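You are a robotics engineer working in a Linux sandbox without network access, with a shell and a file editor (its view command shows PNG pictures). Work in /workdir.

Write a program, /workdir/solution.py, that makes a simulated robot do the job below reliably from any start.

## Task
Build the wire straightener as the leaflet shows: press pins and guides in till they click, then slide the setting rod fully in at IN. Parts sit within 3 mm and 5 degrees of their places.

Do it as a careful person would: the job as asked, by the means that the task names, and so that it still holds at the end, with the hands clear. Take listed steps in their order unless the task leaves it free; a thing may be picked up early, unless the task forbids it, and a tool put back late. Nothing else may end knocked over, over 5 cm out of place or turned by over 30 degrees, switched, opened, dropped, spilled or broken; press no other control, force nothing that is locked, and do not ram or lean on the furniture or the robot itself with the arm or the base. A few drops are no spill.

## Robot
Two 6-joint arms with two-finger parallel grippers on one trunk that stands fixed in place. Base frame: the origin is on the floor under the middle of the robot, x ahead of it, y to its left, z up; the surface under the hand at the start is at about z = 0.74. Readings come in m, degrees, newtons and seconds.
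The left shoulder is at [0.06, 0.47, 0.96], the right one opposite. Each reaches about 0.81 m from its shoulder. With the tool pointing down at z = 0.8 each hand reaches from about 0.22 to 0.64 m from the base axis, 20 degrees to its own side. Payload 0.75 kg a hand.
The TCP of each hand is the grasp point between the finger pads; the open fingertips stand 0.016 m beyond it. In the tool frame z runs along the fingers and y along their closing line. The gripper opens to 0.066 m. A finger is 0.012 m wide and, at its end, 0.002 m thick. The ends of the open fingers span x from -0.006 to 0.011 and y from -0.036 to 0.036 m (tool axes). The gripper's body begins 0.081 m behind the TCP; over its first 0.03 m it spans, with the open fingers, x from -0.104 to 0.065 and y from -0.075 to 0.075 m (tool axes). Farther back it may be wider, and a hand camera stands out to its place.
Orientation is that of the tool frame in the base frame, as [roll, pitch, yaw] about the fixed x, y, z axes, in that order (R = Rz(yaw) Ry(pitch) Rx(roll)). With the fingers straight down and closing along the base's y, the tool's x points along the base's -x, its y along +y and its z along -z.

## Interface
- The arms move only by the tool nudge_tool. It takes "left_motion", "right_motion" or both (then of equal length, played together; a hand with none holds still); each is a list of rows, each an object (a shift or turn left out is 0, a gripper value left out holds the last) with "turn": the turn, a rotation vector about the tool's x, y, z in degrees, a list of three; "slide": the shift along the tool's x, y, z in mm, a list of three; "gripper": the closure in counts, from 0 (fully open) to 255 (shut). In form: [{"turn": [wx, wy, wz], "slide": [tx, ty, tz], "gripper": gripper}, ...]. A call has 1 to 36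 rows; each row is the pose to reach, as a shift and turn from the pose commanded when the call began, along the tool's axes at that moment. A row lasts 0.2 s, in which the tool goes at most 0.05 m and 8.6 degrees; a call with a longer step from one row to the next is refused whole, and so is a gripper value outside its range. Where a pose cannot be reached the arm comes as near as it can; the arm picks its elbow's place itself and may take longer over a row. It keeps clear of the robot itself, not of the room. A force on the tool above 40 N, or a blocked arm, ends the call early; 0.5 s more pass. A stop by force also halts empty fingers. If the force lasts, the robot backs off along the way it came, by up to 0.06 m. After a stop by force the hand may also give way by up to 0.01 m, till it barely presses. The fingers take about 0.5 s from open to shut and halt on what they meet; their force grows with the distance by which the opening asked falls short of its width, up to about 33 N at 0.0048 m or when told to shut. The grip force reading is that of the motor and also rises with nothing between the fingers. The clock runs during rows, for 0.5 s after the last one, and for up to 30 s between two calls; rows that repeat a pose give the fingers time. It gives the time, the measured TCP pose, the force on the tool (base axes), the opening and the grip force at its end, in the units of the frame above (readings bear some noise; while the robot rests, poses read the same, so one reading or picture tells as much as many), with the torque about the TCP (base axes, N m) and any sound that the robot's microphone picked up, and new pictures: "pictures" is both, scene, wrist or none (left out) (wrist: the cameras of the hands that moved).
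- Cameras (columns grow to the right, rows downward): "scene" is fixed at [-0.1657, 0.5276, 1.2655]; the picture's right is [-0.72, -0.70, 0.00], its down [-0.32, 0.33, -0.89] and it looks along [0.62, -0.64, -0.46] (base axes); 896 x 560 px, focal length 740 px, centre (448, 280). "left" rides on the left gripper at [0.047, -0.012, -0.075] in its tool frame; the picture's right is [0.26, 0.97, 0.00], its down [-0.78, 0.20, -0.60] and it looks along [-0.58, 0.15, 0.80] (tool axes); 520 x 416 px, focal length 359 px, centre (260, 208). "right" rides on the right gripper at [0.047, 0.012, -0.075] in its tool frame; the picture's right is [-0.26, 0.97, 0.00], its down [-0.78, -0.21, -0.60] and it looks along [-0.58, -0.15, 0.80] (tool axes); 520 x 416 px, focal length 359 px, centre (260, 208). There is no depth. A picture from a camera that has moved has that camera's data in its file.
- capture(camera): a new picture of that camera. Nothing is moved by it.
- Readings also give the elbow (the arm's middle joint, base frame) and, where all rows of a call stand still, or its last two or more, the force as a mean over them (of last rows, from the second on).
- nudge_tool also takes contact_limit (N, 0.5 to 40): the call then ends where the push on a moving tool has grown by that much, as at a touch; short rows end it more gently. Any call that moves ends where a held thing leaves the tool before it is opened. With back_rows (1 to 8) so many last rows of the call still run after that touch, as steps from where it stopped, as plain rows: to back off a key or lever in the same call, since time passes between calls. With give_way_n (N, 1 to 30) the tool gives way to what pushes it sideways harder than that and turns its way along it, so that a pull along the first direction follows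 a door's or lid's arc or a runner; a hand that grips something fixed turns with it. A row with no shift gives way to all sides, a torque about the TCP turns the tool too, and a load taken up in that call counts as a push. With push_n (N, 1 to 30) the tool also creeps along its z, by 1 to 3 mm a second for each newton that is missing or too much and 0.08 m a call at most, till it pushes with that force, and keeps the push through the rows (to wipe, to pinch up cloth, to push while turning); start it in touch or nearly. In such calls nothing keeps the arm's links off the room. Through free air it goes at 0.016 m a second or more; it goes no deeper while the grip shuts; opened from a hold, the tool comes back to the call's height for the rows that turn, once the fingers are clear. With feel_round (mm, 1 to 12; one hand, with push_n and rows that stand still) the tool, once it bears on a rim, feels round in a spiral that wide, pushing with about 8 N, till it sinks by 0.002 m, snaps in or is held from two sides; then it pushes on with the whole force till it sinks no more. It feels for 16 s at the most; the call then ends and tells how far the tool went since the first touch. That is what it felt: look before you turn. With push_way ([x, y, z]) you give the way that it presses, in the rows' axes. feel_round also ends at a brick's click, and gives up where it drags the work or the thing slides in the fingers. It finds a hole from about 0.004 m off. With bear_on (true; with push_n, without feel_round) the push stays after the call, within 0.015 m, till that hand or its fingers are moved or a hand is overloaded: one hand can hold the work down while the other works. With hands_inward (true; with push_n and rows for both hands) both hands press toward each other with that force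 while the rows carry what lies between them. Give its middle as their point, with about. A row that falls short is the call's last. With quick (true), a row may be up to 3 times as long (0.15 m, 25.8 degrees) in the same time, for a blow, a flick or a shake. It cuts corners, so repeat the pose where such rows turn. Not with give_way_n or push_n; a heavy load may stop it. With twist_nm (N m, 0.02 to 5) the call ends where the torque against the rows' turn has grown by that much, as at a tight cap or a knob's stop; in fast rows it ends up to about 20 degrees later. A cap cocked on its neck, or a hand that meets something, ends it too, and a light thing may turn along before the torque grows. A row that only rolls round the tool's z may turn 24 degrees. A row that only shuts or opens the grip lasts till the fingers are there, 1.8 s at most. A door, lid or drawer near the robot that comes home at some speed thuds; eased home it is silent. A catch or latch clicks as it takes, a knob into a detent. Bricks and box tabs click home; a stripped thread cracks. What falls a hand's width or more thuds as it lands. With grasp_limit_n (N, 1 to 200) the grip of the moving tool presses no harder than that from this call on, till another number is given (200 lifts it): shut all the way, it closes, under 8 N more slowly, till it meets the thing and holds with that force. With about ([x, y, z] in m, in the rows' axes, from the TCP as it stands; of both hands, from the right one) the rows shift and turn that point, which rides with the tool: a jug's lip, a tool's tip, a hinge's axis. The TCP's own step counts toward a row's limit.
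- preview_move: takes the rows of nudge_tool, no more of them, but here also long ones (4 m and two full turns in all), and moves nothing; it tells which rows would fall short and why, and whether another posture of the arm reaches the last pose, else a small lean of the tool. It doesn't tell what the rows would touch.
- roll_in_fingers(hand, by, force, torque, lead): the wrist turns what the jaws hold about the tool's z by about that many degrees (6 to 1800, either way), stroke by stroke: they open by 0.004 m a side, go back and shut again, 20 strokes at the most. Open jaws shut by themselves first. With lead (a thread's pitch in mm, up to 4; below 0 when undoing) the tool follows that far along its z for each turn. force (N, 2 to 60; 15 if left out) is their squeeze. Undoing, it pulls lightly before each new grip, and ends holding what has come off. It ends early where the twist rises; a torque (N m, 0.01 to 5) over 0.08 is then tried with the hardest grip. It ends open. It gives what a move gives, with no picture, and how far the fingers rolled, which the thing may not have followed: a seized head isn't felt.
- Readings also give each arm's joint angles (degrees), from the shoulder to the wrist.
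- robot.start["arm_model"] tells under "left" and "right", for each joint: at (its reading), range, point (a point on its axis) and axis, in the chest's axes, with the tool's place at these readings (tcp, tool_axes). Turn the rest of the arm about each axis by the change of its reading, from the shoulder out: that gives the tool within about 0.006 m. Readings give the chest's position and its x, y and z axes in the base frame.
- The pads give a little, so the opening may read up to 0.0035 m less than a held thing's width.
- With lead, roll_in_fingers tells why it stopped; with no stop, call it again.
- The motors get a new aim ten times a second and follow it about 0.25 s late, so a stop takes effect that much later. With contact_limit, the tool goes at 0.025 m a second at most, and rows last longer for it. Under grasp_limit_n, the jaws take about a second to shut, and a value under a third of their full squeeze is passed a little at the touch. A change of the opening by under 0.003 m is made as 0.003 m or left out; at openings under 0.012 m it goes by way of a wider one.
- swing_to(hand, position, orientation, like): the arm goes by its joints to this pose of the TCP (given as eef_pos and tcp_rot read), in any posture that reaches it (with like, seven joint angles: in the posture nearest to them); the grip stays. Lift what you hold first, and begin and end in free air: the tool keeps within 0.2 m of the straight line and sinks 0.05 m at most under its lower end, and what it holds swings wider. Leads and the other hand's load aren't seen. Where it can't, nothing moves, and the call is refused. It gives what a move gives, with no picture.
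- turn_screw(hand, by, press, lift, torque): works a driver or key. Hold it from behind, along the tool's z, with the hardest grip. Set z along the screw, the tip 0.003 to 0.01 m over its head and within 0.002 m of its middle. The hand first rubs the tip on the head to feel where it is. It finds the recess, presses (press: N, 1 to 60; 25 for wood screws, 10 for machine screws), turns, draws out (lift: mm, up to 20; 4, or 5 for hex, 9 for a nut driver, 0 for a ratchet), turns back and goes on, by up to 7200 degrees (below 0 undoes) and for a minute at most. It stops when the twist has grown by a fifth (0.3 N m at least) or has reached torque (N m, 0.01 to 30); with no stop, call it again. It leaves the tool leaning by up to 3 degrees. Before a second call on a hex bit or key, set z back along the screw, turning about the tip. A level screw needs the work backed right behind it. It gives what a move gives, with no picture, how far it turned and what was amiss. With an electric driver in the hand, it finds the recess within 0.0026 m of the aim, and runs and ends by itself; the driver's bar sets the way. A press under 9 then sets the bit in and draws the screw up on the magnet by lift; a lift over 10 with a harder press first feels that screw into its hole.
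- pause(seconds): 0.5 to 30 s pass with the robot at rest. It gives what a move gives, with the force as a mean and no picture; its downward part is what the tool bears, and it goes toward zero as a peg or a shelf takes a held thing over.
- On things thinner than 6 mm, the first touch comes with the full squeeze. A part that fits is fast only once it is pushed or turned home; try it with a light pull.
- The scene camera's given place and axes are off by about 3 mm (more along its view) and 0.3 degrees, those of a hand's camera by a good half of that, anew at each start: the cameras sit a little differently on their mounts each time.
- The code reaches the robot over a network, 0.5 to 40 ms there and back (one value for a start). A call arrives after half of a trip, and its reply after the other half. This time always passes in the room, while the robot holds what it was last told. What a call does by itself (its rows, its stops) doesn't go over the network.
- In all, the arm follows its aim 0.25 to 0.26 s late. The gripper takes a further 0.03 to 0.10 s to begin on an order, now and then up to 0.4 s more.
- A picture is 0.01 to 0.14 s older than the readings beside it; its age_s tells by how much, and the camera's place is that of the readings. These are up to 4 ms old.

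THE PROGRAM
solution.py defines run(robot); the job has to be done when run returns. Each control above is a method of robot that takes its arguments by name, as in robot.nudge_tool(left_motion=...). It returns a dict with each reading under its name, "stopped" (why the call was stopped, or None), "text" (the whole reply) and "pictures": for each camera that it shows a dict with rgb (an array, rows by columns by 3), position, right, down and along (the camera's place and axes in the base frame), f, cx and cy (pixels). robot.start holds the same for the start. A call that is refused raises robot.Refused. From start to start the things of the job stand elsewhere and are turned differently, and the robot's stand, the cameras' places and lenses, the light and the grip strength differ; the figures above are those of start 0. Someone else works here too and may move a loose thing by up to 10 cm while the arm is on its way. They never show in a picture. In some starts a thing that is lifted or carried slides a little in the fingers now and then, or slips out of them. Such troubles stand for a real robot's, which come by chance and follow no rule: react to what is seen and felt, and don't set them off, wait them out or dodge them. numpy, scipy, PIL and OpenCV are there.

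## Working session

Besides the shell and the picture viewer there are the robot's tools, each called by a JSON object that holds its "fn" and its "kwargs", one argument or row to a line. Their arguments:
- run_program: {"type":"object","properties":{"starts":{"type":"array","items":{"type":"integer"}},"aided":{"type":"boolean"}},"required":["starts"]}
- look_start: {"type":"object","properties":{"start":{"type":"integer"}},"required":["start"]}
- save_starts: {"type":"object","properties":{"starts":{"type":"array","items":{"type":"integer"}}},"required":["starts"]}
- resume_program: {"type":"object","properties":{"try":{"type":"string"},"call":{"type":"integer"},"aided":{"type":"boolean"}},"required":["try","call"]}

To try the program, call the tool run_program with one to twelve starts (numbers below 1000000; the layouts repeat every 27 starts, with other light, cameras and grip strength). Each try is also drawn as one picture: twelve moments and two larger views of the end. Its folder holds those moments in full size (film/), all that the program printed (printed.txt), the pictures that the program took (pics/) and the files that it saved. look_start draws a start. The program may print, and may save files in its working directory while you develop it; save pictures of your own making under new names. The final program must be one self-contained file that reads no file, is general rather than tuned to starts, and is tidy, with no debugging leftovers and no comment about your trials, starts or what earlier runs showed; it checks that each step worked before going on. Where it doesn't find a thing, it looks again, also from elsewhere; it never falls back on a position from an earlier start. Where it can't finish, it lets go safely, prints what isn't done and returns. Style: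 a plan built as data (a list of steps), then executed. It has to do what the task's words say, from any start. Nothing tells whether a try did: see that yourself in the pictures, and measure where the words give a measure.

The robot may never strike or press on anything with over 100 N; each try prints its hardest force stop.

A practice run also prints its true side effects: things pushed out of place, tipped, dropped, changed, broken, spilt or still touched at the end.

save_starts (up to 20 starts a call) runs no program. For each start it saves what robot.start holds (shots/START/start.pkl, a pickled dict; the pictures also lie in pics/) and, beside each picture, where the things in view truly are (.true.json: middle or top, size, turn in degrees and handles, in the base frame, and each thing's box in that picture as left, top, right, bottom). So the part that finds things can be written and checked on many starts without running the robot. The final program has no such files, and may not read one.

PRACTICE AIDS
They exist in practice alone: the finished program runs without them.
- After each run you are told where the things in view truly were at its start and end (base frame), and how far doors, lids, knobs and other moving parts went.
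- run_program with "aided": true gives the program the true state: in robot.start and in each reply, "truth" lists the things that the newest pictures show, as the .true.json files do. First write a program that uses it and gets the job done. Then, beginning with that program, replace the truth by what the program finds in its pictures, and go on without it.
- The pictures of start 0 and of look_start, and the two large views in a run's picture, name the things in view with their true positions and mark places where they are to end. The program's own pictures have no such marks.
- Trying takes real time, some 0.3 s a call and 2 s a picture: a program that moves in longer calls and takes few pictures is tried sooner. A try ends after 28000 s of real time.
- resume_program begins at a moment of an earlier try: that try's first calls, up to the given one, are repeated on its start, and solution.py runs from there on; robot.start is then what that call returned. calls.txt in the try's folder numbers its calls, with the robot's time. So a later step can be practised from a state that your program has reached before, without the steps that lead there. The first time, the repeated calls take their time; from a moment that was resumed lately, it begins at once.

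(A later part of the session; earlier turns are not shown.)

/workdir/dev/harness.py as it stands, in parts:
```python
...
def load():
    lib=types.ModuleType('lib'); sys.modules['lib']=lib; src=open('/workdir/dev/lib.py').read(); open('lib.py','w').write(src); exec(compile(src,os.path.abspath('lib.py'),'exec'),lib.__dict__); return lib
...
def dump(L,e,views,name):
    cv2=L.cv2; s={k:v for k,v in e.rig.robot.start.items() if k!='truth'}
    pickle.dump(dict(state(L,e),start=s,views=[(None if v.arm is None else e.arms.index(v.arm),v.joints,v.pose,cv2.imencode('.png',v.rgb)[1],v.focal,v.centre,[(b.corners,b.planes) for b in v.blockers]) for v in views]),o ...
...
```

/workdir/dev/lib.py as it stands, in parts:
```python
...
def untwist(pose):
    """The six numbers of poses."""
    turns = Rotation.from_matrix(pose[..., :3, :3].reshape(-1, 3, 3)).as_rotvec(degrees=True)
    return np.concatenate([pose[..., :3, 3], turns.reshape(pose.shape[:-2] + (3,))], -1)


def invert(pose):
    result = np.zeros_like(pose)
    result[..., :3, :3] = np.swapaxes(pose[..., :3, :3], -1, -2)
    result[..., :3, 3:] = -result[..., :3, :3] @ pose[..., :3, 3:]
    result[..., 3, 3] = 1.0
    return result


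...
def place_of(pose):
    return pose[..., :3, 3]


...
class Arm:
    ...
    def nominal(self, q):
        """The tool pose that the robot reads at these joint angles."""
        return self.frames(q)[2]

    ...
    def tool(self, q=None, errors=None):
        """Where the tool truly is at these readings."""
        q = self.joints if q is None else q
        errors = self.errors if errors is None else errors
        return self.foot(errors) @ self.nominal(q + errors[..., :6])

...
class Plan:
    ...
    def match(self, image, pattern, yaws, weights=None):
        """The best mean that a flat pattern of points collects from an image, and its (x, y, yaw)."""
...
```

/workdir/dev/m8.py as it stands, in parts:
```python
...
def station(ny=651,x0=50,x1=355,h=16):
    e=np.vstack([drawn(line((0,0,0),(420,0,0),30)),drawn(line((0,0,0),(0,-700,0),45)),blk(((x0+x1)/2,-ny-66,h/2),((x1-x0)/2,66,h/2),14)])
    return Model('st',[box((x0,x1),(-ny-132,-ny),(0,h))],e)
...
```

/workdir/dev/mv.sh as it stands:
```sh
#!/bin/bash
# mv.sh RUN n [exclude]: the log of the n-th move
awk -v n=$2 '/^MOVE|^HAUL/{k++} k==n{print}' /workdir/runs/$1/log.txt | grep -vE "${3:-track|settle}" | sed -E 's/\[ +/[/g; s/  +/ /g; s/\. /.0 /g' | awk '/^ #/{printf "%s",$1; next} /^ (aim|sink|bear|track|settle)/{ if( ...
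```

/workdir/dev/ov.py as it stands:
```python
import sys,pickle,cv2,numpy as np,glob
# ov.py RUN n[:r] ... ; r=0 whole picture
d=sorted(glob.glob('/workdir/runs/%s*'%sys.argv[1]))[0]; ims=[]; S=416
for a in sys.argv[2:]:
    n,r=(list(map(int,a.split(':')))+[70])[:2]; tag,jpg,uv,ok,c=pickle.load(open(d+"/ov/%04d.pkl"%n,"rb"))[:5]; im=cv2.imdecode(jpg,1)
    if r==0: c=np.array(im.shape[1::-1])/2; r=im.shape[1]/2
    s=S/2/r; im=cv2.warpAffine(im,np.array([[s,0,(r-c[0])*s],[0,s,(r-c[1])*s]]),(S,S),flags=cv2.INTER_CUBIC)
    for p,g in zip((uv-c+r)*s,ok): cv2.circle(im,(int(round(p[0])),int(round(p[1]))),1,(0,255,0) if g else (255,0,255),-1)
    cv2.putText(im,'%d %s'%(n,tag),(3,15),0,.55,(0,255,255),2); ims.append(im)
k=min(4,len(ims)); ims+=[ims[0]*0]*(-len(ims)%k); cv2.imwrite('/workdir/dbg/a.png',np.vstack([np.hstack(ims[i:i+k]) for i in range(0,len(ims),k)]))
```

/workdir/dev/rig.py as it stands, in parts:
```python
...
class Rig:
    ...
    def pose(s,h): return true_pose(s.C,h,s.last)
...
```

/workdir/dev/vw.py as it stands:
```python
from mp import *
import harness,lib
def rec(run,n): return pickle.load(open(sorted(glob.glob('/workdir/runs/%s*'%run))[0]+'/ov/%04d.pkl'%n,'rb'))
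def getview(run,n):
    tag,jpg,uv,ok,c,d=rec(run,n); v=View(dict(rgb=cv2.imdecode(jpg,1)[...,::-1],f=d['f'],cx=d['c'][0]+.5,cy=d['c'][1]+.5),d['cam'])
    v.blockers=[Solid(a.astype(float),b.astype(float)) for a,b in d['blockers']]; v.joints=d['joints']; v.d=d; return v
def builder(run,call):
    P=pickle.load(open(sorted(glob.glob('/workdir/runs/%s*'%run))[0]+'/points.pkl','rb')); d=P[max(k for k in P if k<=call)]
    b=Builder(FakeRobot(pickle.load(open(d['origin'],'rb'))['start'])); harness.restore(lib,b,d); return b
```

View /workdir/dbg/a.png

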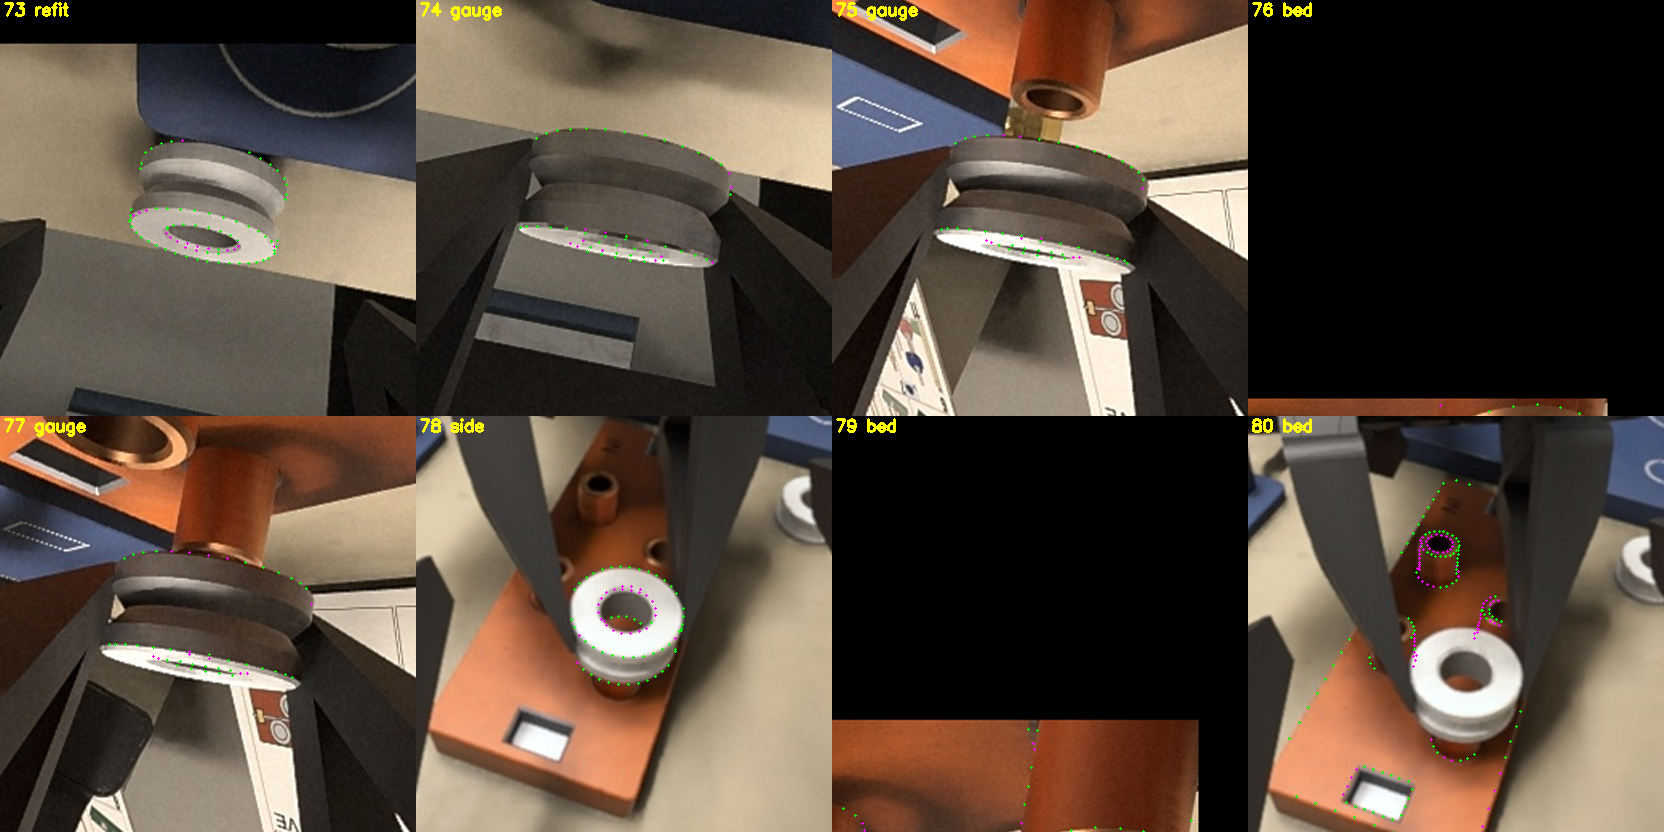

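```bash
cd /workdir/dev; cat > ls.py <<'E'
import sys,glob,re,pickle,numpy as np
rows=[]
for run in sys.argv[1:]:
  for d in sorted(glob.glob('/workdir/runs/%s*'%run)):
    C=pickle.load(open(d+'/calls.pkl','rb')); byc={c[9]:c for c in C}; cur=None; k=0; lastc=0
    for l in open(d+'/log.txt'):
        w=l.split(); m=re.match(r'\s+#(\d+) c(\d+)',l)
        if m: lastc=int(m.group(2))
        if not w: continue
        if w[0] in('MOVE','HAUL'): k+=1; cur=dict(run=d.split('/')[-1],k=k,kind=w[1],hand=w[2],L=[],S=[],q=None); rows.append(cur)
        if w[0]=='LANDED':
            cur['L'].append(np.array(re.findall(r'-?\d+\.?\d*',l.split('[')[1].split(']')[0]),float)); cur['tilt']=int(w[-1])
            if cur['q'] is None: cur['q']=[c for c in C if c[9]>lastc and c[1]=='sink'][0][5]
        if w[0]=='SUNK': cur['S'].append(float(w[1]))
rows=[r for r in rows if r['L']]
pickle.dump(rows,open('/workdir/dbg/ls.pkl','wb'))
print(len(rows),'first-try',sum(len(r['L'])==1 for r in rows))
for r in rows:
    if len(r['L'])>1: print(r['run'],r['k'],r['kind'],r['hand'][0],'tilt',r['tilt'],r['q'].round().astype(int),' '.join('%.1f,%.1f,%.0f'%tuple(x) for x in r['L']),r['S'])
for name,f,edges in(('tilt',lambda r:r['tilt'],[0,15,25,35,45,50,90]),('q4',lambda r:r['q'][4],[0,25,35,50,70,130]),('|q3|',lambda r:abs(r['q'][3]),[0,15,30,50,70,130]),('q2',lambda r:r['q'][2],[0,40,55,70,90,150])):
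    print(name,[(a,sum(a<=f(r)<b for r in rows),sum(a<=f(r)<b and len(r['L'])>1 for r in rows),round(float(np.mean([np.hypot(*r['L'][0][:2]) for r in rows if a<=f(r)<b] or [0])),1)) for a,b in zip(edges,edges[1:])])
E
python ls.py 020 021
```

```text
220 first-try 195
020_start13 14 pin l tilt 36 [41 43 74  6 35 -5] -0.2,1.6,2 0.2,1.7,3 -0.1,1.3,7 -0.5,3.3,2 -5.8,1.3,8 [0.6, 0.2, 0.8]
020_start20 3 bush r tilt 21 [35 51 63  1 46  8] -2.2,-0.4,-0 -0.3,-0.6,-1 [3.4]
020_start5 1 bush r tilt 35 [35 56 59  4 29 -5] -1.4,-1.8,-0 0.4,-0.1,-3 [4.2]
020_start5 2 bush r tilt 24 [34 53 60 -3 41  9] -0.1,-0.2,-2 -1.4,0.9,-1 1.4,1.5,9 -2.3,-0.7,-0 -0.3,-0.4,-3 [4.1]
020_start5 4 bush r tilt 52 [ 50  57  64 -63  50 103] -0.6,-0.3,-2 -0.9,-0.2,-3 [3.6]
020_start5 5 bush r tilt 55 [ 50  60  60 -61  66 113] -1.8,-1.4,-0 -1.1,0.0,-1 [3.6]
020_start5 6 roller r tilt 37 [36 54 61  2 27 -3] -0.1,0.2,-0 -1.5,-1.0,-6 [0.6, 14.3]
020_start5 7 roller r tilt 21 [32 54 55  3 48 -6] -1.0,-1.4,-0 -1.4,0.2,-1 -1.0,-0.6,-7 [14.0]
020_start6 11 roller l tilt 30 [ 54  57  55 -39  50  77] -0.6,0.5,-0 2.0,-0.5,-1 -1.4,1.3,-6 [2.4, 16.1]
020_start9 9 roller l tilt 25 [ 38  56  52  12  48 149] 0.4,-0.2,-0 0.7,0.1,-1 [0.9, 13.5]
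020_start9 13 pin r tilt 48 [ 44  59  50  10  28 -15] -1.4,2.5,-0 -2.3,-0.9,-5 [19.8]
021_start13 18 guide l tilt 58 [  26   47   87   87   49 -124] -0.8,1.0,0 -0.7,-0.2,-2 [1.1, 5.8]
021_start2 5 bush l tilt 40 [ 58  58  57 -26  26  35] -0.5,1.4,-1 -0.7,0.3,-1 [3.6]
021_start2 6 roller l tilt 53 [ 52  61  53  24  12 -33] -2.1,0.4,-1 -1.0,1.8,-1 1.8,-0.1,13 1.0,-1.3,13 1.0,-0.1,12 [1.5]
021_start2 8 roller l tilt 26 [ 46  55  56   4  42 -18] -0.2,1.3,1 -0.7,2.1,0 -1.5,1.7,1 -0.1,0.3,6 -1.1,1.0,6 [0.2, 0.1]
021_start2 9 roller l tilt 26 [ 45  56  54  11  46 147] -0.4,-0.1,5 0.6,1.0,8 -0.4,1.2,5 0.6,0.5,9 -2.1,2.5,4 [0.3, 0.3, -0.2, 0.2]
021_start2 12 roller l tilt 39 [ 49  56  56  11  28 -22] 0.7,-0.9,11 -0.3,0.8,3 -1.0,1.6,2 -1.3,2.1,1 -0.7,1.9,3 [0.4, 0.1]
021_start2 15 roller l tilt 41 [ 56  54  62 -13  22  13] -0.7,0.7,9 1.2,2.9,8 0.3,1.1,6 1.9,0.4,10 -0.5,0.8,5 [0.0, 0.4, 0.2]
021_start25 9 roller l tilt 19 [ 34  54  55  10  54 153] 1.8,1.0,6 -0.2,0.6,-1 [14.7]
021_start25 21 guide l tilt 34 [ 28  48  73  38  44 106] 3.5,1.3,6 1.8,0.1,4 2.6,1.1,4 2.3,1.3,4 4.9,1.8,6 []
021_start4 12 roller l tilt 45 [52 59 54  0 23  0] -1.3,1.2,-0 -0.6,1.4,-5 [13.6]
021_start5 2 bush r tilt 25 [32 53 60  5 41 -7] -0.2,-0.5,-1 0.3,-0.1,-3 [4.2]
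021_start5 14 pin r tilt 21 [34 53 53 -2 52  8] -1.6,-1.0,-1 -1.6,-0.9,-3 [19.9]
021_start5 16 pin r tilt 57 [ 53  59  53 -67  66 108] 2.7,4.6,24 -1.0,0.9,5 [24.4]
021_start5 18 pin r tilt 35 [33 38 83  7 27 -9] 0.7,-0.0,5 -2.3,-2.0,-4 [0.7, 19.3]
tilt [(0, 17, 0, 0.8), (15, 45, 5, 1.0), (25, 59, 6, 1.0), (35, 63, 7, 1.2), (45, 16, 2, 1.6), (50, 20, 5, 1.4)]
q4 [(0, np.int64(13), np.int64(3), 1.1), (25, np.int64(57), np.int64(6), 1.3), (35, np.int64(66), np.int64(11), 1.0), (50, np.int64(74), np.int64(5), 1.1), (70, np.int64(10), np.int64(0), 0.9)]
|q3| [(0, np.int64(141), np.int64(17), 1.0), (15, np.int64(25), np.int64(2), 1.2), (30, np.int64(31), np.int64(2), 1.2), (50, np.int64(16), np.int64(3), 1.6), (70, np.int64(7), np.int64(1), 0.7)]
q2 [(0, np.int64(1), np.int64(0), 3.1), (40, np.int64(68), np.int64(8), 1.2), (55, np.int64(114), np.int64(13), 1.0), (70, np.int64(34), np.int64(4), 1.3), (90, np.int64(3), np.int64(0), 1.0)]
```

```bash
cd /workdir; dev/mv.sh 021_start2 9 "track|settle|gauge|cross|bed|#" 520 | head -50;  python dev/ov.py 021_start2 $(awk '/^MOVE/{k++} k==9' runs/021_start2/log.txt | grep -A1 "cross\|gauge" | grep "#" | sed -n 3,10p | sed -E 's/ +#([0-9]+).*/\1:130/')
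```

```text
MOVE roller left [520.7 98.7 763.9] final worth 14.7 tilt 26 t 675 
 refit roller [-0.1 -0.1 0.3] 0.82 80 
 gripped 33.0 of 34.0 from 54.0 [1.1 0.1 0.3] 
 aim [-0.2 -3.0 ] -8.3 0.7 | [1.6 -2.0 ] -6.5 0.6 | [0.4 0.9] -10.4 0.5
 under [0.0 0.0 0.0 0.0 0.0 0.] 0.00 0 
 under [-0.2 0.3 -0.0 0.8 0.9 0.0 ] 0.57 42 
 ENTRY [-2.2 2.8 -10.5] [-2.2 4.9 -10.6] [-2.0 2.9 -9.7] 
 aim [-0.2 1.1] -9.7 0.5 | [-0.9 -0.5] -9.0 0.6 | [-1.5 -0.4] -9.1 0.7 | [-0.6 -0.8] -8.5 0.6 | [-1.5 0.0 ] -9.1 0.5 | [-0.3 0.3] -10.1 0.5
 sink 7.4 lag 0.30
 LANDED roller [-0.4 -0.1 4.8] tilt 26 
 under [0.0 0.0 0.0 0.0 0.0 0.] 0.00 0 
 under [-0.0 0.5 -0.1 1.7 3.0 0.0 ] 0.60 32 
 ENTRY [0.5 0.0 -5.3] [0.1 2.0 -6.0 ] [0.5 0.0 -5.1] 
 bear 2 [-1.3 2.7 0.0 ] [-7.9, 9.1, 5.0] | 2 [-1.0 1.8 -0.1] [-7.3, 7.6, 8.4] | 5 [-0.7 1.0 -0.2] [-1.4, 0.1, 10.0] | 8 [-0.4 0.7 -0.3] [-2.7, 1.4, 14.5]
 SUNK 0.3 of 14.0 
 aim [2.4 -2.2] -1.9 1.2 | [0.4 -1.0 ] -8.7 0.4
 under [0.0 0.0 0.0 0.0 0.0 0.] 0.00 0 
 under [-0.3 0.4 0.1 1.4 1.2 0.0 ] 0.63 41 
 ENTRY [-1.3 0.4 -9.4] [-1.5 2.8 -9.7] [-1.2 0.5 -8.7] 
 aim [0.5 -1.1] -8.7 0.8 | [-1.2 0.8] -12.8 0.8 | [-1.1 0.9] -16.2 0.3 | [-1.0 1.] -14.9 0.5 | [0.1 -0.9] -14.0 0.3 | [-2.7 0.8] -15.4 0.9 | [-0.4 -0.2] -14.9 0.2
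 sink 10.1 lag -0.58 | 9.7 lag -0.37 | 9.8 lag -0.18 | 11.4 lag 0.07 | 10.8 lag 0.21
 LANDED roller [0.6 1.0 8.2] tilt 26 
 under [0.0 0.0 0.0 0.0 0.0 0.] 0.00 0 
 under [-0.4 0.4 0.1 1.2 1.1 0.0 ] 0.58 43 
 ENTRY [-0.5 -0.9 -8.7] [-1.0 1.5 -9.3] [-0.6 -0.9 -8.3] 
 bear 2 [0.3 4.5 0.8] [-4.3, 3.8, 1.3] | 2 [1.3 3.4 0.0 ] [-2.3, 2.5, 6.5] | 5 [1.7 2.9 -0.2] [-3.2, 3.3, 11.1] | 8 [2.0 2.7 -0.3] [1.8, -0.9, 15.1]
 SUNK 0.3 of 14.0 
 aim [0.6 -2.6] -3.7 1.1 | [-0.9 -1.2] -11.3 0.3
 under [0.0 0.0 0.0 0.0 0.0 0.] 0.00 0 
 under [0.1 0.2 -0.1 1.4 -0.4 0.0 ] 0.66 54 
 ENTRY [-3.4 0.7 -11.7] [-3.8 2.8 -11.9] [-3.4 0.7 -11.1] 
 aim [-1.3 -1.2] -11.1 0.6 | [-1.3 -0.8] -11.8 0.7 | [0.1 -0.1] -12.1 0.7
 sink 11.5 lag -0.53 | 9.6 lag -0.28 | 7.1 lag -0.05 | 7.7 lag 0.13 | 7.9 lag 0.30
 LANDED roller [-0.4 1.2 5.3] tilt 26 
 under [0.0 0.0 0.0 0.0 0.0 0.] 0.00 0 
 ENTRY [0.7 -1.1 -6.0 ] [0.7 -1.1 -6.0 ] 
 bear 2 [-2.3 2.8 0.4] [-5.1, 5.1, 4.2] | 2 [-1.3 1.5 0.5] [-5.8, 5.6, 8.2] | 5 [-0.5 0.8 0.2] [-4.2, 3.4, 10.5] | 8 [-0.6 0.2 0.2] [-1.5, 0.7, 13.1]
 SUNK -0.2 of 14.0 
 aim [0.7 -2.4] -4.0 1.0 | [0.8 -2.2] -7.7 0.7 | [-4.2 0.6] -11.5 1.5 | [-0.7 -0.7] -12.3 0.6
 under [0.0 0.0 0.0 0.0 0.0 0.] 0.00 0 
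 under [-0.3 0.4 0.0 2.1 1.6 0.0 ] 0.65 57 
 ENTRY [-3.3 1.6 -12.5] [-3.4 3.4 -12.5] [-3.2 1.6 -11.8] 
 aim [-0.9 -0.4] -11.8 0.7 | [-0.3 1.1] -15.0 0.5 | [-0.3 1.1] -15.2 0.6 | [-0.6 -1.1] -14.9 0.4 | [-2.2 -0.8] -15.9 0.5 | [-2.4 -0.7] -16.2 0.5 | [0.9 -0.5] -16.1 0.4 | [-0.2 0.9] -16.6 0.6 | [-0.6 1.1] -17.4 0.6 | [-0.1 -0.7] -15.9 0.6 | [-0.1 0.4] -18.1 0.6
 sink 13.7 lag -0.69 | 13.0 lag -0.37 | 13.2 lag -0.18 | 13.3 lag 0.06 | 12.1 lag 0.19 | 11.2 lag 0.24
 LANDED roller [0.6 0.5 8.6] tilt 26 
 under [0.0 0.0 0.0 0.0 0.0 0.] 0.00 0 
 under [0.2 0.4 -0.2 1.6 -1.0 0.0 ] 0.67 47 
 ENTRY [-0.6 -0.8 -9.2] [-0.7 1.4 -9.6] [-0.4 -0.8 -8.8] 
 bear 2 [0.5 4.2 2.6] [1.9, -1.4, 1.8] | 2 [0.5 5.1 0.1] [-8.6, 8.1, 6.8] | 2 [1.5 4.1 -0.0 ] [-8.4, 8.1, 8.9] | 5 [2.4 3.2 -0.2] [-6.1, 6.0, 11.4] | 8 [2.6 3.1 -0.2] [2.3, -1.3, 16.8]
```

View /workdir/dbg/a.png

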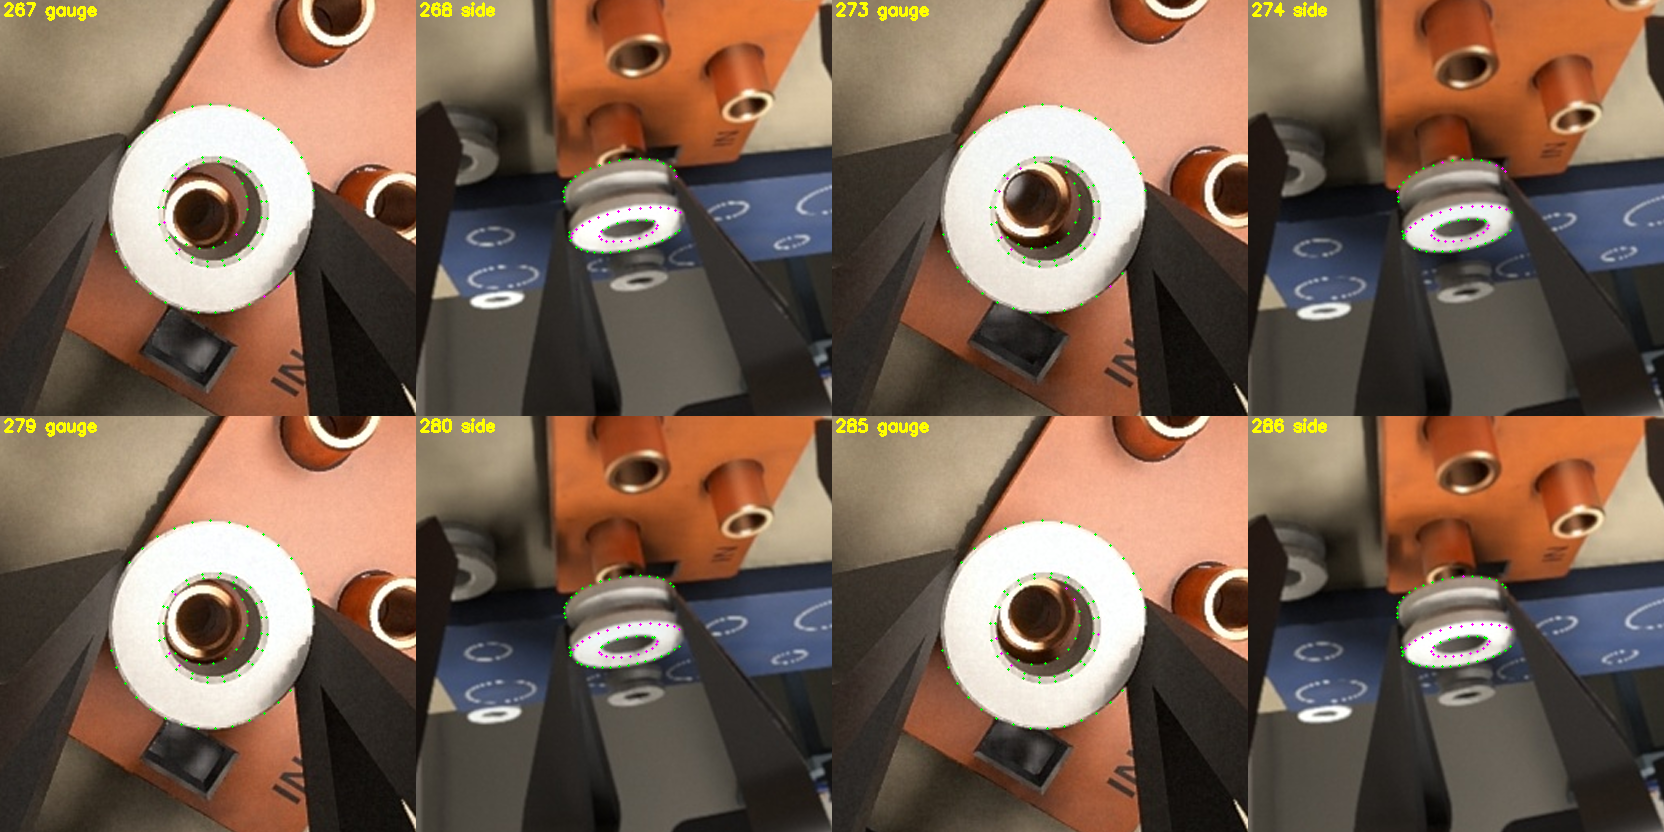

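```bash
cd /workdir/dev; cat > lag.py <<'E'
import sys,glob,pickle,numpy as np
np.set_printoptions(precision=2,suppress=True,linewidth=200,floatmode='fixed')
for run in sys.argv[1:]:
  for d in sorted(glob.glob('/workdir/runs/%s*'%run)):
    C=pickle.load(open(d+'/calls.pkl','rb'))
    for h in('left','right'):
        X=[c for c in C if c[0]==h and c[2] in('follow','creep') and c[5][1]>35]
        if len(X)<20: continue
        lag=np.array([c[5]-c[4][-1] for c in X]); mv=np.array([c[5]-c[3] for c in X]); out=[]
        for j in range(6):
            p,n=lag[mv[:,j]>.15,j],lag[mv[:,j]<-.15,j]; out.append(((np.median(p)+np.median(n))/2,(np.median(n)-np.median(p))/2,(np.std(p)+np.std(n))/2))
        out=np.array(out); print(d.split('/')[-1].ljust(12),h[0],len(X),'rest',out[:,0],'drag',out[:,1],'sd',out[:,2])
E
python lag.py 020 021
```

```text
020_start13  l 245 rest [-0.08  0.91  0.80  0.01  0.11 -0.00] drag [0.05 0.88 0.43 0.20 0.22 0.03] sd [0.16 0.67 0.67 0.32 0.37 0.32]
020_start13  r 146 rest [ 0.01  1.36  0.42 -0.15  0.15  0.03] drag [0.06 0.99 0.28 0.21 0.19 0.18] sd [0.13 0.49 0.71 0.26 0.43 0.32]
020_start2   l 207 rest [-0.05  1.21  0.87 -0.08 -0.13 -0.00] drag [0.11 0.94 0.44 0.15 0.18 0.05] sd [0.13 0.42 0.62 0.36 0.37 0.44]
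020_start2   r 122 rest [ 0.03  1.47  0.30 -0.16  0.01  0.05] drag [0.04 0.93 0.28 0.26 0.13 0.07] sd [0.14 0.57 0.51 0.29 0.38 0.28]
020_start20  l 125 rest [ 0.03  1.29  0.74  0.02 -0.15 -0.08] drag [0.05 1.02 0.50 0.20 0.18 0.11] sd [0.14 0.31 0.55 0.38 0.34 0.41]
020_start20  r 243 rest [0.02 1.34 0.40 0.12 0.03 0.02] drag [0.06 0.92 0.39 0.19 0.14 0.10] sd [0.12 0.45 0.43 0.33 0.30 0.32]
020_start25  l 197 rest [-0.08  1.58  0.04 -0.04  0.23  0.00] drag [0.07 0.95 0.31 0.25 0.17 0.10] sd [0.13 0.42 0.49 0.33 0.32 0.32]
020_start25  r 184 rest [-0.01  1.21  0.62 -0.05 -0.02 -0.04] drag [0.07 0.92 0.44 0.29 0.16 0.13] sd [0.11 0.43 0.39 0.34 0.30 0.34]
020_start4   l 167 rest [0.03 1.46 0.18 0.02 0.27 0.06] drag [0.06 0.93 0.48 0.28 0.10 0.07] sd [0.15 0.44 0.70 0.38 0.41 0.45]
020_start4   r 267 rest [ 0.02  1.16  0.96 -0.15 -0.14 -0.05] drag [0.05 0.96 0.51 0.14 0.19 0.12] sd [0.18 0.60 0.89 0.36 0.54 0.51]
020_start5   l 110 rest [-0.06  1.33  0.64 -0.12 -0.07  0.07] drag [-0.03  0.98  0.42  0.35  0.27  0.10] sd [0.13 0.36 0.71 0.43 0.43 0.46]
020_start5   r 304 rest [ 0.20  1.23  0.47 -0.44  0.28  0.31] drag [0.06 0.94 0.28 0.23 0.11 0.07] sd [0.19 0.75 0.73 0.54 0.49 0.48]
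020_start6   l 282 rest [-0.07  1.23  0.83  0.04 -0.11 -0.05] drag [0.09 0.95 0.56 0.14 0.16 0.10] sd [0.13 0.50 0.54 0.34 0.36 0.41]
020_start6   r 114 rest [ 0.06  1.30  0.39 -0.25  0.03  0.06] drag [0.10 0.92 0.43 0.19 0.22 0.13] sd [0.09 0.25 0.29 0.29 0.27 0.32]
020_start7   l 257 rest [-0.01  1.10  0.89  0.05 -0.19 -0.06] drag [0.09 0.88 0.52 0.13 0.10 0.04] sd [0.12 0.47 0.64 0.27 0.39 0.34]
020_start7   r 125 rest [ 0.04  1.17  0.91 -0.04 -0.02 -0.06] drag [0.02 0.94 0.40 0.21 0.18 0.09] sd [0.10 0.39 0.71 0.37 0.34 0.46]
020_start9   l 176 rest [-0.01  1.34  0.49 -0.04  0.03  0.00] drag [0.07 1.00 0.45 0.23 0.22 0.08] sd [0.12 0.42 0.52 0.31 0.38 0.33]
020_start9   r 284 rest [ 0.01  1.37  0.33  0.23  0.20 -0.11] drag [0.08 0.91 0.32 0.24 0.18 0.08] sd [0.12 0.44 0.49 0.38 0.35 0.35]
021_start13  l 165 rest [-0.03  1.20  0.52 -0.12  0.05 -0.04] drag [0.11 0.96 0.33 0.17 0.05 0.03] sd [0.14 0.44 0.52 0.34 0.35 0.35]
021_start13  r 128 rest [-0.01  1.37  0.38  0.04  0.09 -0.04] drag [0.07 0.88 0.19 0.16 0.11 0.13] sd [0.15 0.43 0.46 0.32 0.31 0.31]
021_start2   l 380 rest [-0.17  0.89  1.19  0.07 -0.08 -0.23] drag [ 0.15  0.98  0.33 -0.00  0.12 -0.06] sd [0.20 0.43 0.58 0.44 0.35 0.46]
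021_start2   r 232 rest [ 0.03  1.44  0.27 -0.02  0.08  0.02] drag [0.09 0.94 0.36 0.16 0.11 0.09] sd [0.16 0.51 0.46 0.32 0.27 0.27]
021_start25  l 250 rest [-0.00  1.29  0.52 -0.15  0.11 -0.06] drag [0.14 0.99 0.42 0.14 0.20 0.12] sd [0.17 0.39 0.33 0.32 0.28 0.38]
021_start25  r 173 rest [-0.03  1.45  0.41  0.02  0.04 -0.15] drag [0.09 0.99 0.37 0.11 0.13 0.06] sd [0.12 0.34 0.38 0.34 0.29 0.33]
021_start4   l 119 rest [-0.05  1.38  0.33 -0.02  0.12  0.02] drag [0.01 0.92 0.44 0.17 0.14 0.02] sd [0.14 0.41 0.59 0.37 0.36 0.37]
021_start4   r 344 rest [ 0.14  1.50 -0.04 -0.25  0.31  0.26] drag [0.10 0.94 0.38 0.12 0.21 0.01] sd [0.42 0.77 0.98 0.44 0.59 0.46]
021_start5   l 122 rest [-0.01  1.36  0.43 -0.19  0.07  0.03] drag [0.11 0.94 0.47 0.09 0.13 0.05] sd [0.17 0.48 0.52 0.36 0.33 0.42]
021_start5   r 383 rest [-0.03  1.28  0.59  0.12  0.08 -0.05] drag [0.08 0.93 0.40 0.10 0.15 0.04] sd [0.28 0.74 0.98 0.53 0.46 0.47]
021_start7   l 229 rest [ 0.02  1.34  0.30 -0.00  0.10  0.00] drag [0.07 0.90 0.41 0.15 0.11 0.10] sd [0.13 0.45 0.50 0.28 0.32 0.26]
021_start7   r 53 rest [ 0.12  1.23  1.00  0.02 -0.27 -0.11] drag [0.03 0.93 0.37 0.20 0.23 0.12] sd [0.13 0.41 0.56 0.43 0.26 0.41]
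```

```bash
cd /workdir/dev; cat > lag2.py <<'E'
from vw import *
np.set_printoptions(precision=1,suppress=True,linewidth=200,floatmode='fixed')
for run,h in [a.split(':') for a in sys.argv[1:]]:
    C=pickle.load(open('/workdir/runs/%s/calls.pkl'%run,'rb')); b=builder(run,100); arm=b.arms[h=='right']
    X=[c for c in C if c[0]==h and c[2] in('follow','creep')]
    R=np.array([1,1.3,.4,0,.1,0])*[0,1,1,1,1,1]; D=np.array([.08,.93,.38,.2,.17,.1])
    print(run,h)
    for i in range(0,len(X),25):
        Y=X[i:i+25]; e=[]
        for c in Y:
            true=c[5]-R+D*np.clip((c[5]-c[3])/.3,-1,1); A,B=arm.nominal(c[4][-1]),arm.nominal(true)
            e.append(np.r_[place_of(B)-place_of(A),untwist(B@invert(A))[3:],true-c[4][-1]])
        e=np.median(e,0); print('  c%d'%Y[0][9],e[:3],e[3:6],e[6:])
E
python lag2.py 021_start2:left 021_start4:right 021_start13:left; grep -c RESYNC ../runs/021*/log.txt; sed -n 30,34p ../runs/021_start2/calls.txt | cut -c1-300
```

```text
../runs/021_start13/log.txt:0
../runs/021_start2/log.txt:0
../runs/021_start25/log.txt:0
../runs/021_start4/log.txt:0
../runs/021_start5/log.txt:4
../runs/021_start7/log.txt:1
30 112.0 s nudge_tool
31 113.2 s nudge_tool
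32 114.2 s nudge_tool
33 115.7 s nudge_tool
34 118.4 s nudge_toolTraceback (most recent call last):
  File "/workdir/dev/lag2.py", line 3, in <module>
    for run,h in [a.split(':') for a in sys.argv[1:]]:
                                        ^^^
NameError: name 'sys' is not defined. Did you forget to import 'sys'?
```

```bash
cd /workdir/dev; sed -i '1i import sys' lag2.py; python lag2.py 021_start2:left 021_start4:right 021_start13:left
```

```text
021_start2 left
  c4 [0.6 0.9 0.6] [-0.0 -0.2  0.0] [-0.1 -0.2  0.0 -0.1 -0.1 -0.1]
  c110 [ 0.3 -0.1  0.5] [-0.0  0.1  0.0] [-0.1  0.0 -0.0  0.0  0.2 -0.0]
  c168 [ 0.4  1.6 -1.8] [0.3 0.3 0.0] [-0.2  0.1  0.2 -0.0  0.0 -0.2]
  c237 [ -1.5   3.1 -10.8] [0.9 0.7 0.1] [-0.1  0.5  0.6  0.6  0.1 -0.7]
  c292 [-1.0  2.6  0.1] [0.4 0.1 0.1] [-0.1 -0.4  0.7 -0.2 -0.1 -0.1]
  c385 [-0.6  4.2 -5.3] [ 0.6  0.5 -0.0] [-0.2 -0.1  0.8  0.1 -0.0 -0.2]
  c465 [-1.0  3.1  1.2] [ 0.1  0.0 -0.0] [-0.2 -0.4  1.0  0.3 -0.3 -0.4]
  c510 [-0.5  4.8 -8.3] [0.6 0.6 0.1] [-0.3  0.1  1.3  0.1 -0.4 -0.4]
  c583 [-0.1  2.6  0.5] [ 0.0 -0.2  0.0] [-0.3 -0.4  0.5 -0.1 -0.2 -0.3]
  c626 [-0.9  3.2 -0.4] [ 0.1  0.2 -0.0] [-0.1 -0.5  1.0  0.3 -0.3 -0.1]
  c687 [ -0.7   4.8 -10.5] [0.7 0.6 0.2] [-0.2  0.3  0.9  0.1 -0.3 -0.3]
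  c750 [ 0.1  4.2 -0.8] [ 0.2 -0.0  0.2] [-0.3 -0.6  1.1 -0.1 -0.3 -0.1]
  c835 [-0.1  5.4 -2.8] [0.4 0.1 0.1] [-0.3 -0.5  1.4 -0.1 -0.5  0.1]
  c883 [-0.7  5.2 -8.8] [0.6 0.5 0.0] [-0.2  0.0  1.3  0.1 -0.3  0.0]
  c933 [-0.7  3.2  3.7] [-0.1 -0.6  0.1] [-0.4 -0.9  0.6 -0.2 -0.1 -0.4]
  c1419 [1.1 3.9 2.6] [-0.1 -0.1  0.2] [-0.4 -0.7  0.7  0.1 -0.2 -0.2]
  c1464 [2.0 5.3 1.9] [0.2 0.0 0.4] [-0.5 -0.5  0.7 -0.1 -0.0 -0.2]
  c1517 [-2.4  2.6  2.5] [ 0.4 -0.6 -0.2] [-0.1 -1.0  0.6 -0.3  0.0 -0.2]
021_start4 right
  c15 [-0.6  0.1 -0.5] [-0.1  0.1  0.0] [-0.0  0.0 -0.1  0.0  0.1 -0.0]
  c46 [-0.9 -0.6 -1.8] [-0.2  0.1  0.1] [ 0.0  0.1  0.1 -0.0  0.1  0.0]
  c101 [ 0.6  0.4 -0.7] [-0.1 -0.2  0.0] [ 0.0  0.2 -0.3 -0.1  0.1  0.1]
  c218 [ 0.1  1.1 -0.9] [-0.1 -0.0 -0.1] [ 0.1  0.2 -0.2 -0.4  0.1  0.4]
  c269 [-0.4  0.4  0.8] [ 0.0 -0.2 -0.0] [ 0.1 -0.2  0.0 -0.1 -0.2  0.1]
  c421 [-0.5  0.1 -1.8] [-0.2  0.1 -0.0] [ 0.1  0.2  0.0 -0.1  0.2  0.2]
  c493 [-0.0 -0.1 -1.2] [-0.2  0.1 -0.1] [ 0.0  0.1 -0.1 -0.2  0.1  0.1]
  c576 [-0.5  2.7  1.9] [ 0.1 -0.2 -0.0] [ 0.2 -0.3 -0.1 -0.2  0.2  0.4]
  c659 [-0.1  0.8  2.4] [-0.3 -0.4 -0.2] [ 0.2 -0.4  0.3 -0.4 -0.2  0.3]
  c721 [-0.0  1.2  1.3] [-0.2 -0.4 -0.2] [ 0.1  0.3 -0.7 -0.8  0.4  0.6]
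  c757 [0.7 2.6 2.8] [-0.1 -0.2 -0.1] [ 0.3 -0.4 -0.4 -0.2  0.3  0.3]
  c797 [-1.0  2.3 -1.5] [-0.4  0.1  0.0] [ 0.3  0.7 -0.7 -0.4  0.6  0.6]
  c851 [-1.1  2.7 -0.6] [-0.2  0.1 -0.0] [ 0.4  0.4 -0.7 -0.1  0.7  0.4]
  c902 [0.8 3.6 2.5] [-0.1 -0.3  0.0] [ 0.4  0.2 -1.0 -0.2  0.5  0.5]
  c967 [0.5 2.7 2.0] [-0.2 -0.1 -0.2] [ 0.3 -0.1 -0.8 -0.2  0.4  0.7]
  c1011 [0.7 2.9 1.5] [-0.3 -0.2 -0.1] [ 0.3 -0.1 -0.7 -0.3  0.5  0.8]
  c1058 [0.4 3.1 1.3] [-0.3 -0.2 -0.1] [ 0.3  0.1 -0.8 -0.4  0.4  0.8]
  c1094 [1.3 2.9 4.2] [-0.6 -0.7 -0.1] [ 0.4 -0.7 -0.5 -0.3 -0.1  0.5]
021_start13 left
  c4 [-0.3 -0.4 -0.2] [-0.1 -0.2  0.1] [-0.0 -0.1  0.1  0.0 -0.1  0.1]
  c72 [ 0.3  0.3 -0.6] [-0.1 -0.0 -0.0] [-0.1 -0.2  0.4  0.0 -0.4 -0.2]
  c129 [1.2 1.1 0.8] [-0.0 -0.1 -0.1] [-0.1 -0.2  0.1 -0.1 -0.1 -0.2]
  c211 [0.1 0.3 0.8] [ 0.1 -0.1 -0.1] [-0.0 -0.2 -0.2 -0.1  0.0 -0.1]
  c278 [0.6 0.4 0.9] [-0.0 -0.0 -0.0] [-0.1 -0.2  0.0  0.1  0.0 -0.1]
  c411 [-1.1  0.5  0.1] [ 0.1 -0.3 -0.1] [ 0.0 -0.6  0.4 -0.1 -0.2 -0.1]
  c689 [-0.5  0.6  1.1] [ 0.1 -0.1 -0.1] [-0.0 -0.2  0.0 -0.2  0.0  0.1]
  c776 [0.9 1.0 2.2] [ 0.1 -0.2 -0.1] [-0.1 -0.3 -0.1 -0.2  0.2  0.1]
```

```bash
cd /workdir; grep -B1 -A1 swing runs/021_start5/calls.txt | head -40; grep RESYNC runs/021*/log.txt; dev/mv.sh 021_start7 15 "track|settle|search" 300 | head -30; python - <<'E'
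import re
for s in (13,25):
    T=[(float(l.split()[1]),l.split()[3]) for l in open('/workdir/runs/021_start%d/calls.txt'%s) if l[0].isdigit()]
    import collections; c=collections.Counter(); n=collections.Counter()
    for (a,_),(b,k) in zip(T,T[1:]): c[k]+=b-a; n[k]+=1
    print(c,n)
E
```

```text
1 3.4 s swing_to
2 4.5 s swing_to
3 4.5 s capture
--
878 1359.1 s nudge_tool
879 1359.9 s swing_to
880 1363.9 s nudge_tool
--
1012 1564.9 s nudge_tool
1013 1565.7 s swing_to
1014 1567.1 s nudge_tool
--
1065 1634.3 s nudge_tool
1066 1635.1 s swing_to
1067 1636.7 s nudge_tool
--
1132 1735.9 s nudge_tool
1133 1736.7 s swing_to
1134 1738.3 s nudge_tool
runs/021_start5/log.txt:    RESYNC lag [-0.4 13.3  3.4  1.9 -5.2 -3.1] moved [ 0.1  0.2  1.6  2.3 -2.5 -4.6]
runs/021_start5/log.txt:    RESYNC lag [-0.1 14.2  1.2  1.  -0.6 -0.7] moved [-0.1 -0.9  1.6  0.  -1.7 -0.2]
runs/021_start5/log.txt:    RESYNC lag [ 0.1  0.2 -1.7  2.4  1.2 -0.8] moved [-0.1 -0.1  0.4  0.  -0.3 -0.1]
runs/021_start5/log.txt:    RESYNC lag [-0.   2.4 -2.1 -1.1 -0.3 -0.4] moved [ 0.   0.6 -1.2  2.4 -2.2 -1.3]
runs/021_start7/log.txt:    RESYNC lag [0. 0. 0. 0. 0. 0.] moved [-0.3  0.1 -0.7  1.1  0.5  0.1]

MOVE pin left [319.9 19.9 748.9] final worth 16.0 tilt 34 t 778 
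 refit pin [0.1 0.9 -1.3] 0.71 65 #193
 gripped 20.6 of 21.6 from 37.6 [1.4 -2.7 0.6] 
 gauge [-1.2 0.3 0.6 -0.0 -0.3 -0.0 ] 0.66 0.73 40 #194
 [heard: thud, thud] 
 [STOPPED stopped in row 5 (left hand): the held thing left the tool; the commanded pose is now the measured one] 
SETBACK Setback stopped in row 5 (left hand): the held thing left the tool; the commanded pose is now the measured one 
 RESYNC lag [0.0 0.0 0.0 0.0 0.0 0.] moved [-0.3 0.1 -0.7 1.1 0.5 0.1] 
SETBACK Missing [334.5 52.4 777.7] 
 refind bed [0.6 0.6 -0.6 0.2 -0.2 -0.0 ] 0.71 1884 
 bed [-0.4 -0.2 -0.2 0.8 -0.4 0.1] 0.68 660 #195
 bed [0.6 -0.3 0.3 0.4 -0.1 0.1] 0.76 604 #196
 bed [-0.6 0.7 1.1 0.1 -0.3 -0.0 ] 0.78 617 #197
 CHECK pin [-3.7 0.2 0.7] 0.26 102 3 #198#199#200
 CHECK roller [0.2 0.1 0.5] 0.79 233 3 #201#202#203
 CHECK roller [0.2 0.2 0.9] 0.80 233 3 #204#205#206
 CHECK roller [0.0 0.0 0.3] 0.85 225 3 #207#208#209
REVIEW missing [0, 0, 0, 0, 1] bed [548.4 140.8 762.0 ] -89.27 
REVIEW missing [0, 0, 0, 0, 1] bed [548.4 140.8 762.0 ] -89.27 
POINT c524 t898 ('pin', 10) done 12 

Counter({'nudge_tool': 1228.2999999999997, 'capture': 6.500000000000085, 'swing_to': 1.6}) Counter({'nudge_tool': 737, 'capture': 81, 'swing_to': 1})
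Counter({'nudge_tool': 1466.2000000000003, 'capture': 8.199999999999676, 'swing_to': 1.6000000000000005}) Counter({'nudge_tool': 928, 'capture': 101, 'swing_to': 1})
```

```bash
cd /workdir; cat src/g_survey.py; ls runs/021_start7/film | head -30; sed -n 486,494p runs/021_start7/calls.txt; head -3 runs/021_start7/calls.txt
```

```text
# ------------------------------------------------------------------ ways and viewpoints

PARKED = np.array([8.0, -8.0, 108.0, 0.0, 80.0, 0.0])


def parked(arm):
    return abs(arm.joints - PARKED).max() < 5.0


def raised(arm, q, lift, aside=0.0):
    """The posture with the tool higher and a little nearer to the shoulder."""
    pose = arm.tool(q)
    inward = unit((arm.shoulder - place_of(pose)) * [1, 1, 0])
    higher = arm.joints_for(moved(pose, lift * (UP + 0.3 * inward + aside * np.cross(UP, inward))))
    higher[4] = min(higher[4], max(q[4], 95.0))   # bent further, the hand may meet the forearm
    return higher


def ways(arm, goal):
    """Lists of postures that end at the goal, the straightest first, each with the room it should have."""
    ends = arm.joints, goal
    yield [goal], 14.0
    for lift in (25, 60, 100, 150):
        first, last = (raised(arm, q, lift) for q in ends)
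        yield [first, last, goal], 14.0
        yield [first, raised(arm, sum(ends) / 2, 1.5 * lift + 30), last, goal], 14.0
    for lift, aside, other_side in product((60, 25, 120), (0.0, -0.4, 0.4), (0.0, -0.4, 0.4)):
        first, last = raised(arm, arm.joints, lift, aside), raised(arm, goal, lift, other_side)
        high = [np.append(raised(arm, q, 150.0)[:3], [q[3], min(q[4], 70.0), q[5]]) for q in ends]
        yield [first, *high, last, goal], 8.0
        yield [first, PARKED, last, goal], 8.0


def route(arm, goal, obstacles, load=None):
    """Postures that lead to the goal through free air, or None."""
    def gaps(postures):
        poses = arm.tool(postures)
        gap = arm.gaps(poses, arm.opening, obstacles)
        return gap if load is None else np.minimum(gap, load.gaps(poses, obstacles))

    ends = gaps(np.array([arm.joints, goal]))
    for path, room in ways(arm, goal):
        way = densely(np.vstack([arm.joints, path]))
        fine = arm.can_take(way, -5.0)
        if (arm.leeway(np.array(path))[:-1] > -4).all() and fine[fine.argmax():].all():
            travelled = np.concatenate([[0], np.cumsum(strides(arm.tool(way)))]) * ROW_SHIFT
            near_ends = ends[:, None] - 14.0 / room + room / 100 * np.array([travelled, travelled[-1] - travelled])
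            if (gaps(way) >= np.minimum(room, near_ends.min(0))).all():
    return None


def viewpoints(arm, target, distance, obstacles, elevations=(45, 60, 75)):
    """Postures from which the hand's camera looks at a point."""
    azimuth, elevation, roll = combinations(np.arange(0, 360, 20), elevations, np.arange(0, 360, 20))
    cameras = shift(*target) @ turn(Z, azimuth) @ turn(Y, 90 + elevation) @ turn(Z, roll) @ shift(z=-distance)
    tools = cameras @ invert(arm.lens())
    q = arm.joints_for(tools)
    fine = arm.can_take(q, 4.0)
    fine[fine] = arm.gaps(tools[fine], OPEN, obstacles) > 12.0
    return q[fine]
00_0s.png
01_36s.png
02_99s.png
03_146s.png
04_206s.png
05_290s.png
06_406s.png
07_563s.png
08_773s.png
09_909s.png
10_1070s.png
11_1254s.png
486 787.3 s nudge_tool
487 788.2 s nudge_tool
488 789.8 s nudge_tool
489 792.5 s nudge_tool
490 793.6 s swing_to
491 797.8 s nudge_tool
492 798.5 s nudge_tool
493 799.5 s nudge_tool
494 801.0 s nudge_tool
1 2.8 s swing_to
2 4.4 s swing_to
3 4.4 s capture
```

```bash
cd /workdir/dev; python - <<'E'
import sys
from vw import *
run='021_start7'; C=pickle.load(open('/workdir/runs/%s/calls.pkl'%run,'rb')); b=builder(run,480); arm=b.arms[0]
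for c in C:
    if 484<c[9]<494: print(c[9],c[0],c[2],c[3].round(),'->',c[4][-1].round(),c[5].round(),place_of(arm.tool(c[3])).round(),place_of(arm.tool(c[5])).round())
print(b.scene.station.pose[:3,3],b.scene.middle)
E
ls ../runs/021_start7/pics | grep png | sed -n 130,146p | tr '\n' ' '; python ov.py 021_start7 193:0 194:0
```

```text
485 left follow [ 76.  48.  77. -40.  64. 115.] -> [ 76.  47.  78. -42.  62. 116.] [ 76.  48.  77. -42.  62. 116.] [288.  10. 778.] [295.   8. 776.]
486 left follow [ 76.  48.  77. -42.  62. 116.] -> [ 75.  49.  78. -42.  60. 116.] [ 75.  50.  77. -42.  61. 116.] [295.   8. 776.] [300.  12. 760.]
487 left grasp [ 75.  50.  77. -42.  61. 116.] -> [ 75.  49.  78. -42.  60. 116.] [ 75.  50.  77. -42.  61. 116.] [300.  12. 760.] [300.  12. 759.]
488 left follow [ 75.  50.  77. -42.  61. 116.] -> [ 75.  45.  77. -41.  63. 113.] [ 75.  47.  77. -41.  63. 113.] [300.  12. 759.] [299.  12. 785.]
489 left follow [ 75.  47.  77. -41.  63. 113.] -> [15. 52. 61. 46. 71. 78.] [ 74.  27.  83. -38.  64. 112.] [299.  12. 785.] [299.  16. 932.]
491 left follow [ 74.  27.  83. -37.  64. 112.] -> [ 49.  29. 113.  60.  19. -87.] [ 49.  29. 113.  60.  19. -87.] [299.  16. 932.] [330.  75. 789.]
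492 left relax [ 49.  29. 113.  60.  19. -87.] -> [ 49.  29. 112.  60.  19. -87.] [ 49.  29. 113.  60.  19. -86.] [330.  75. 789.] [330.  75. 789.]
493 left let_go [ 49.  29. 113.  60.  19. -86.] -> [ 49.  29. 112.  60.  19. -87.] [ 49.  29. 113.  61.  19. -88.] [330.  75. 789.] [331.  75. 790.]
[288.17 445.75 740.  ] [464.19 152.33 740.  ]
538_left.png 542_left.png 544_left.png 545_left.png 546_left.png 547_left.png 549_left.png 550_left.png 551_left.png 552_left.png 553_left.png 554_left.png 555_left.png 556_left.png 557_left.png 558_left.png 559_left.png 
```

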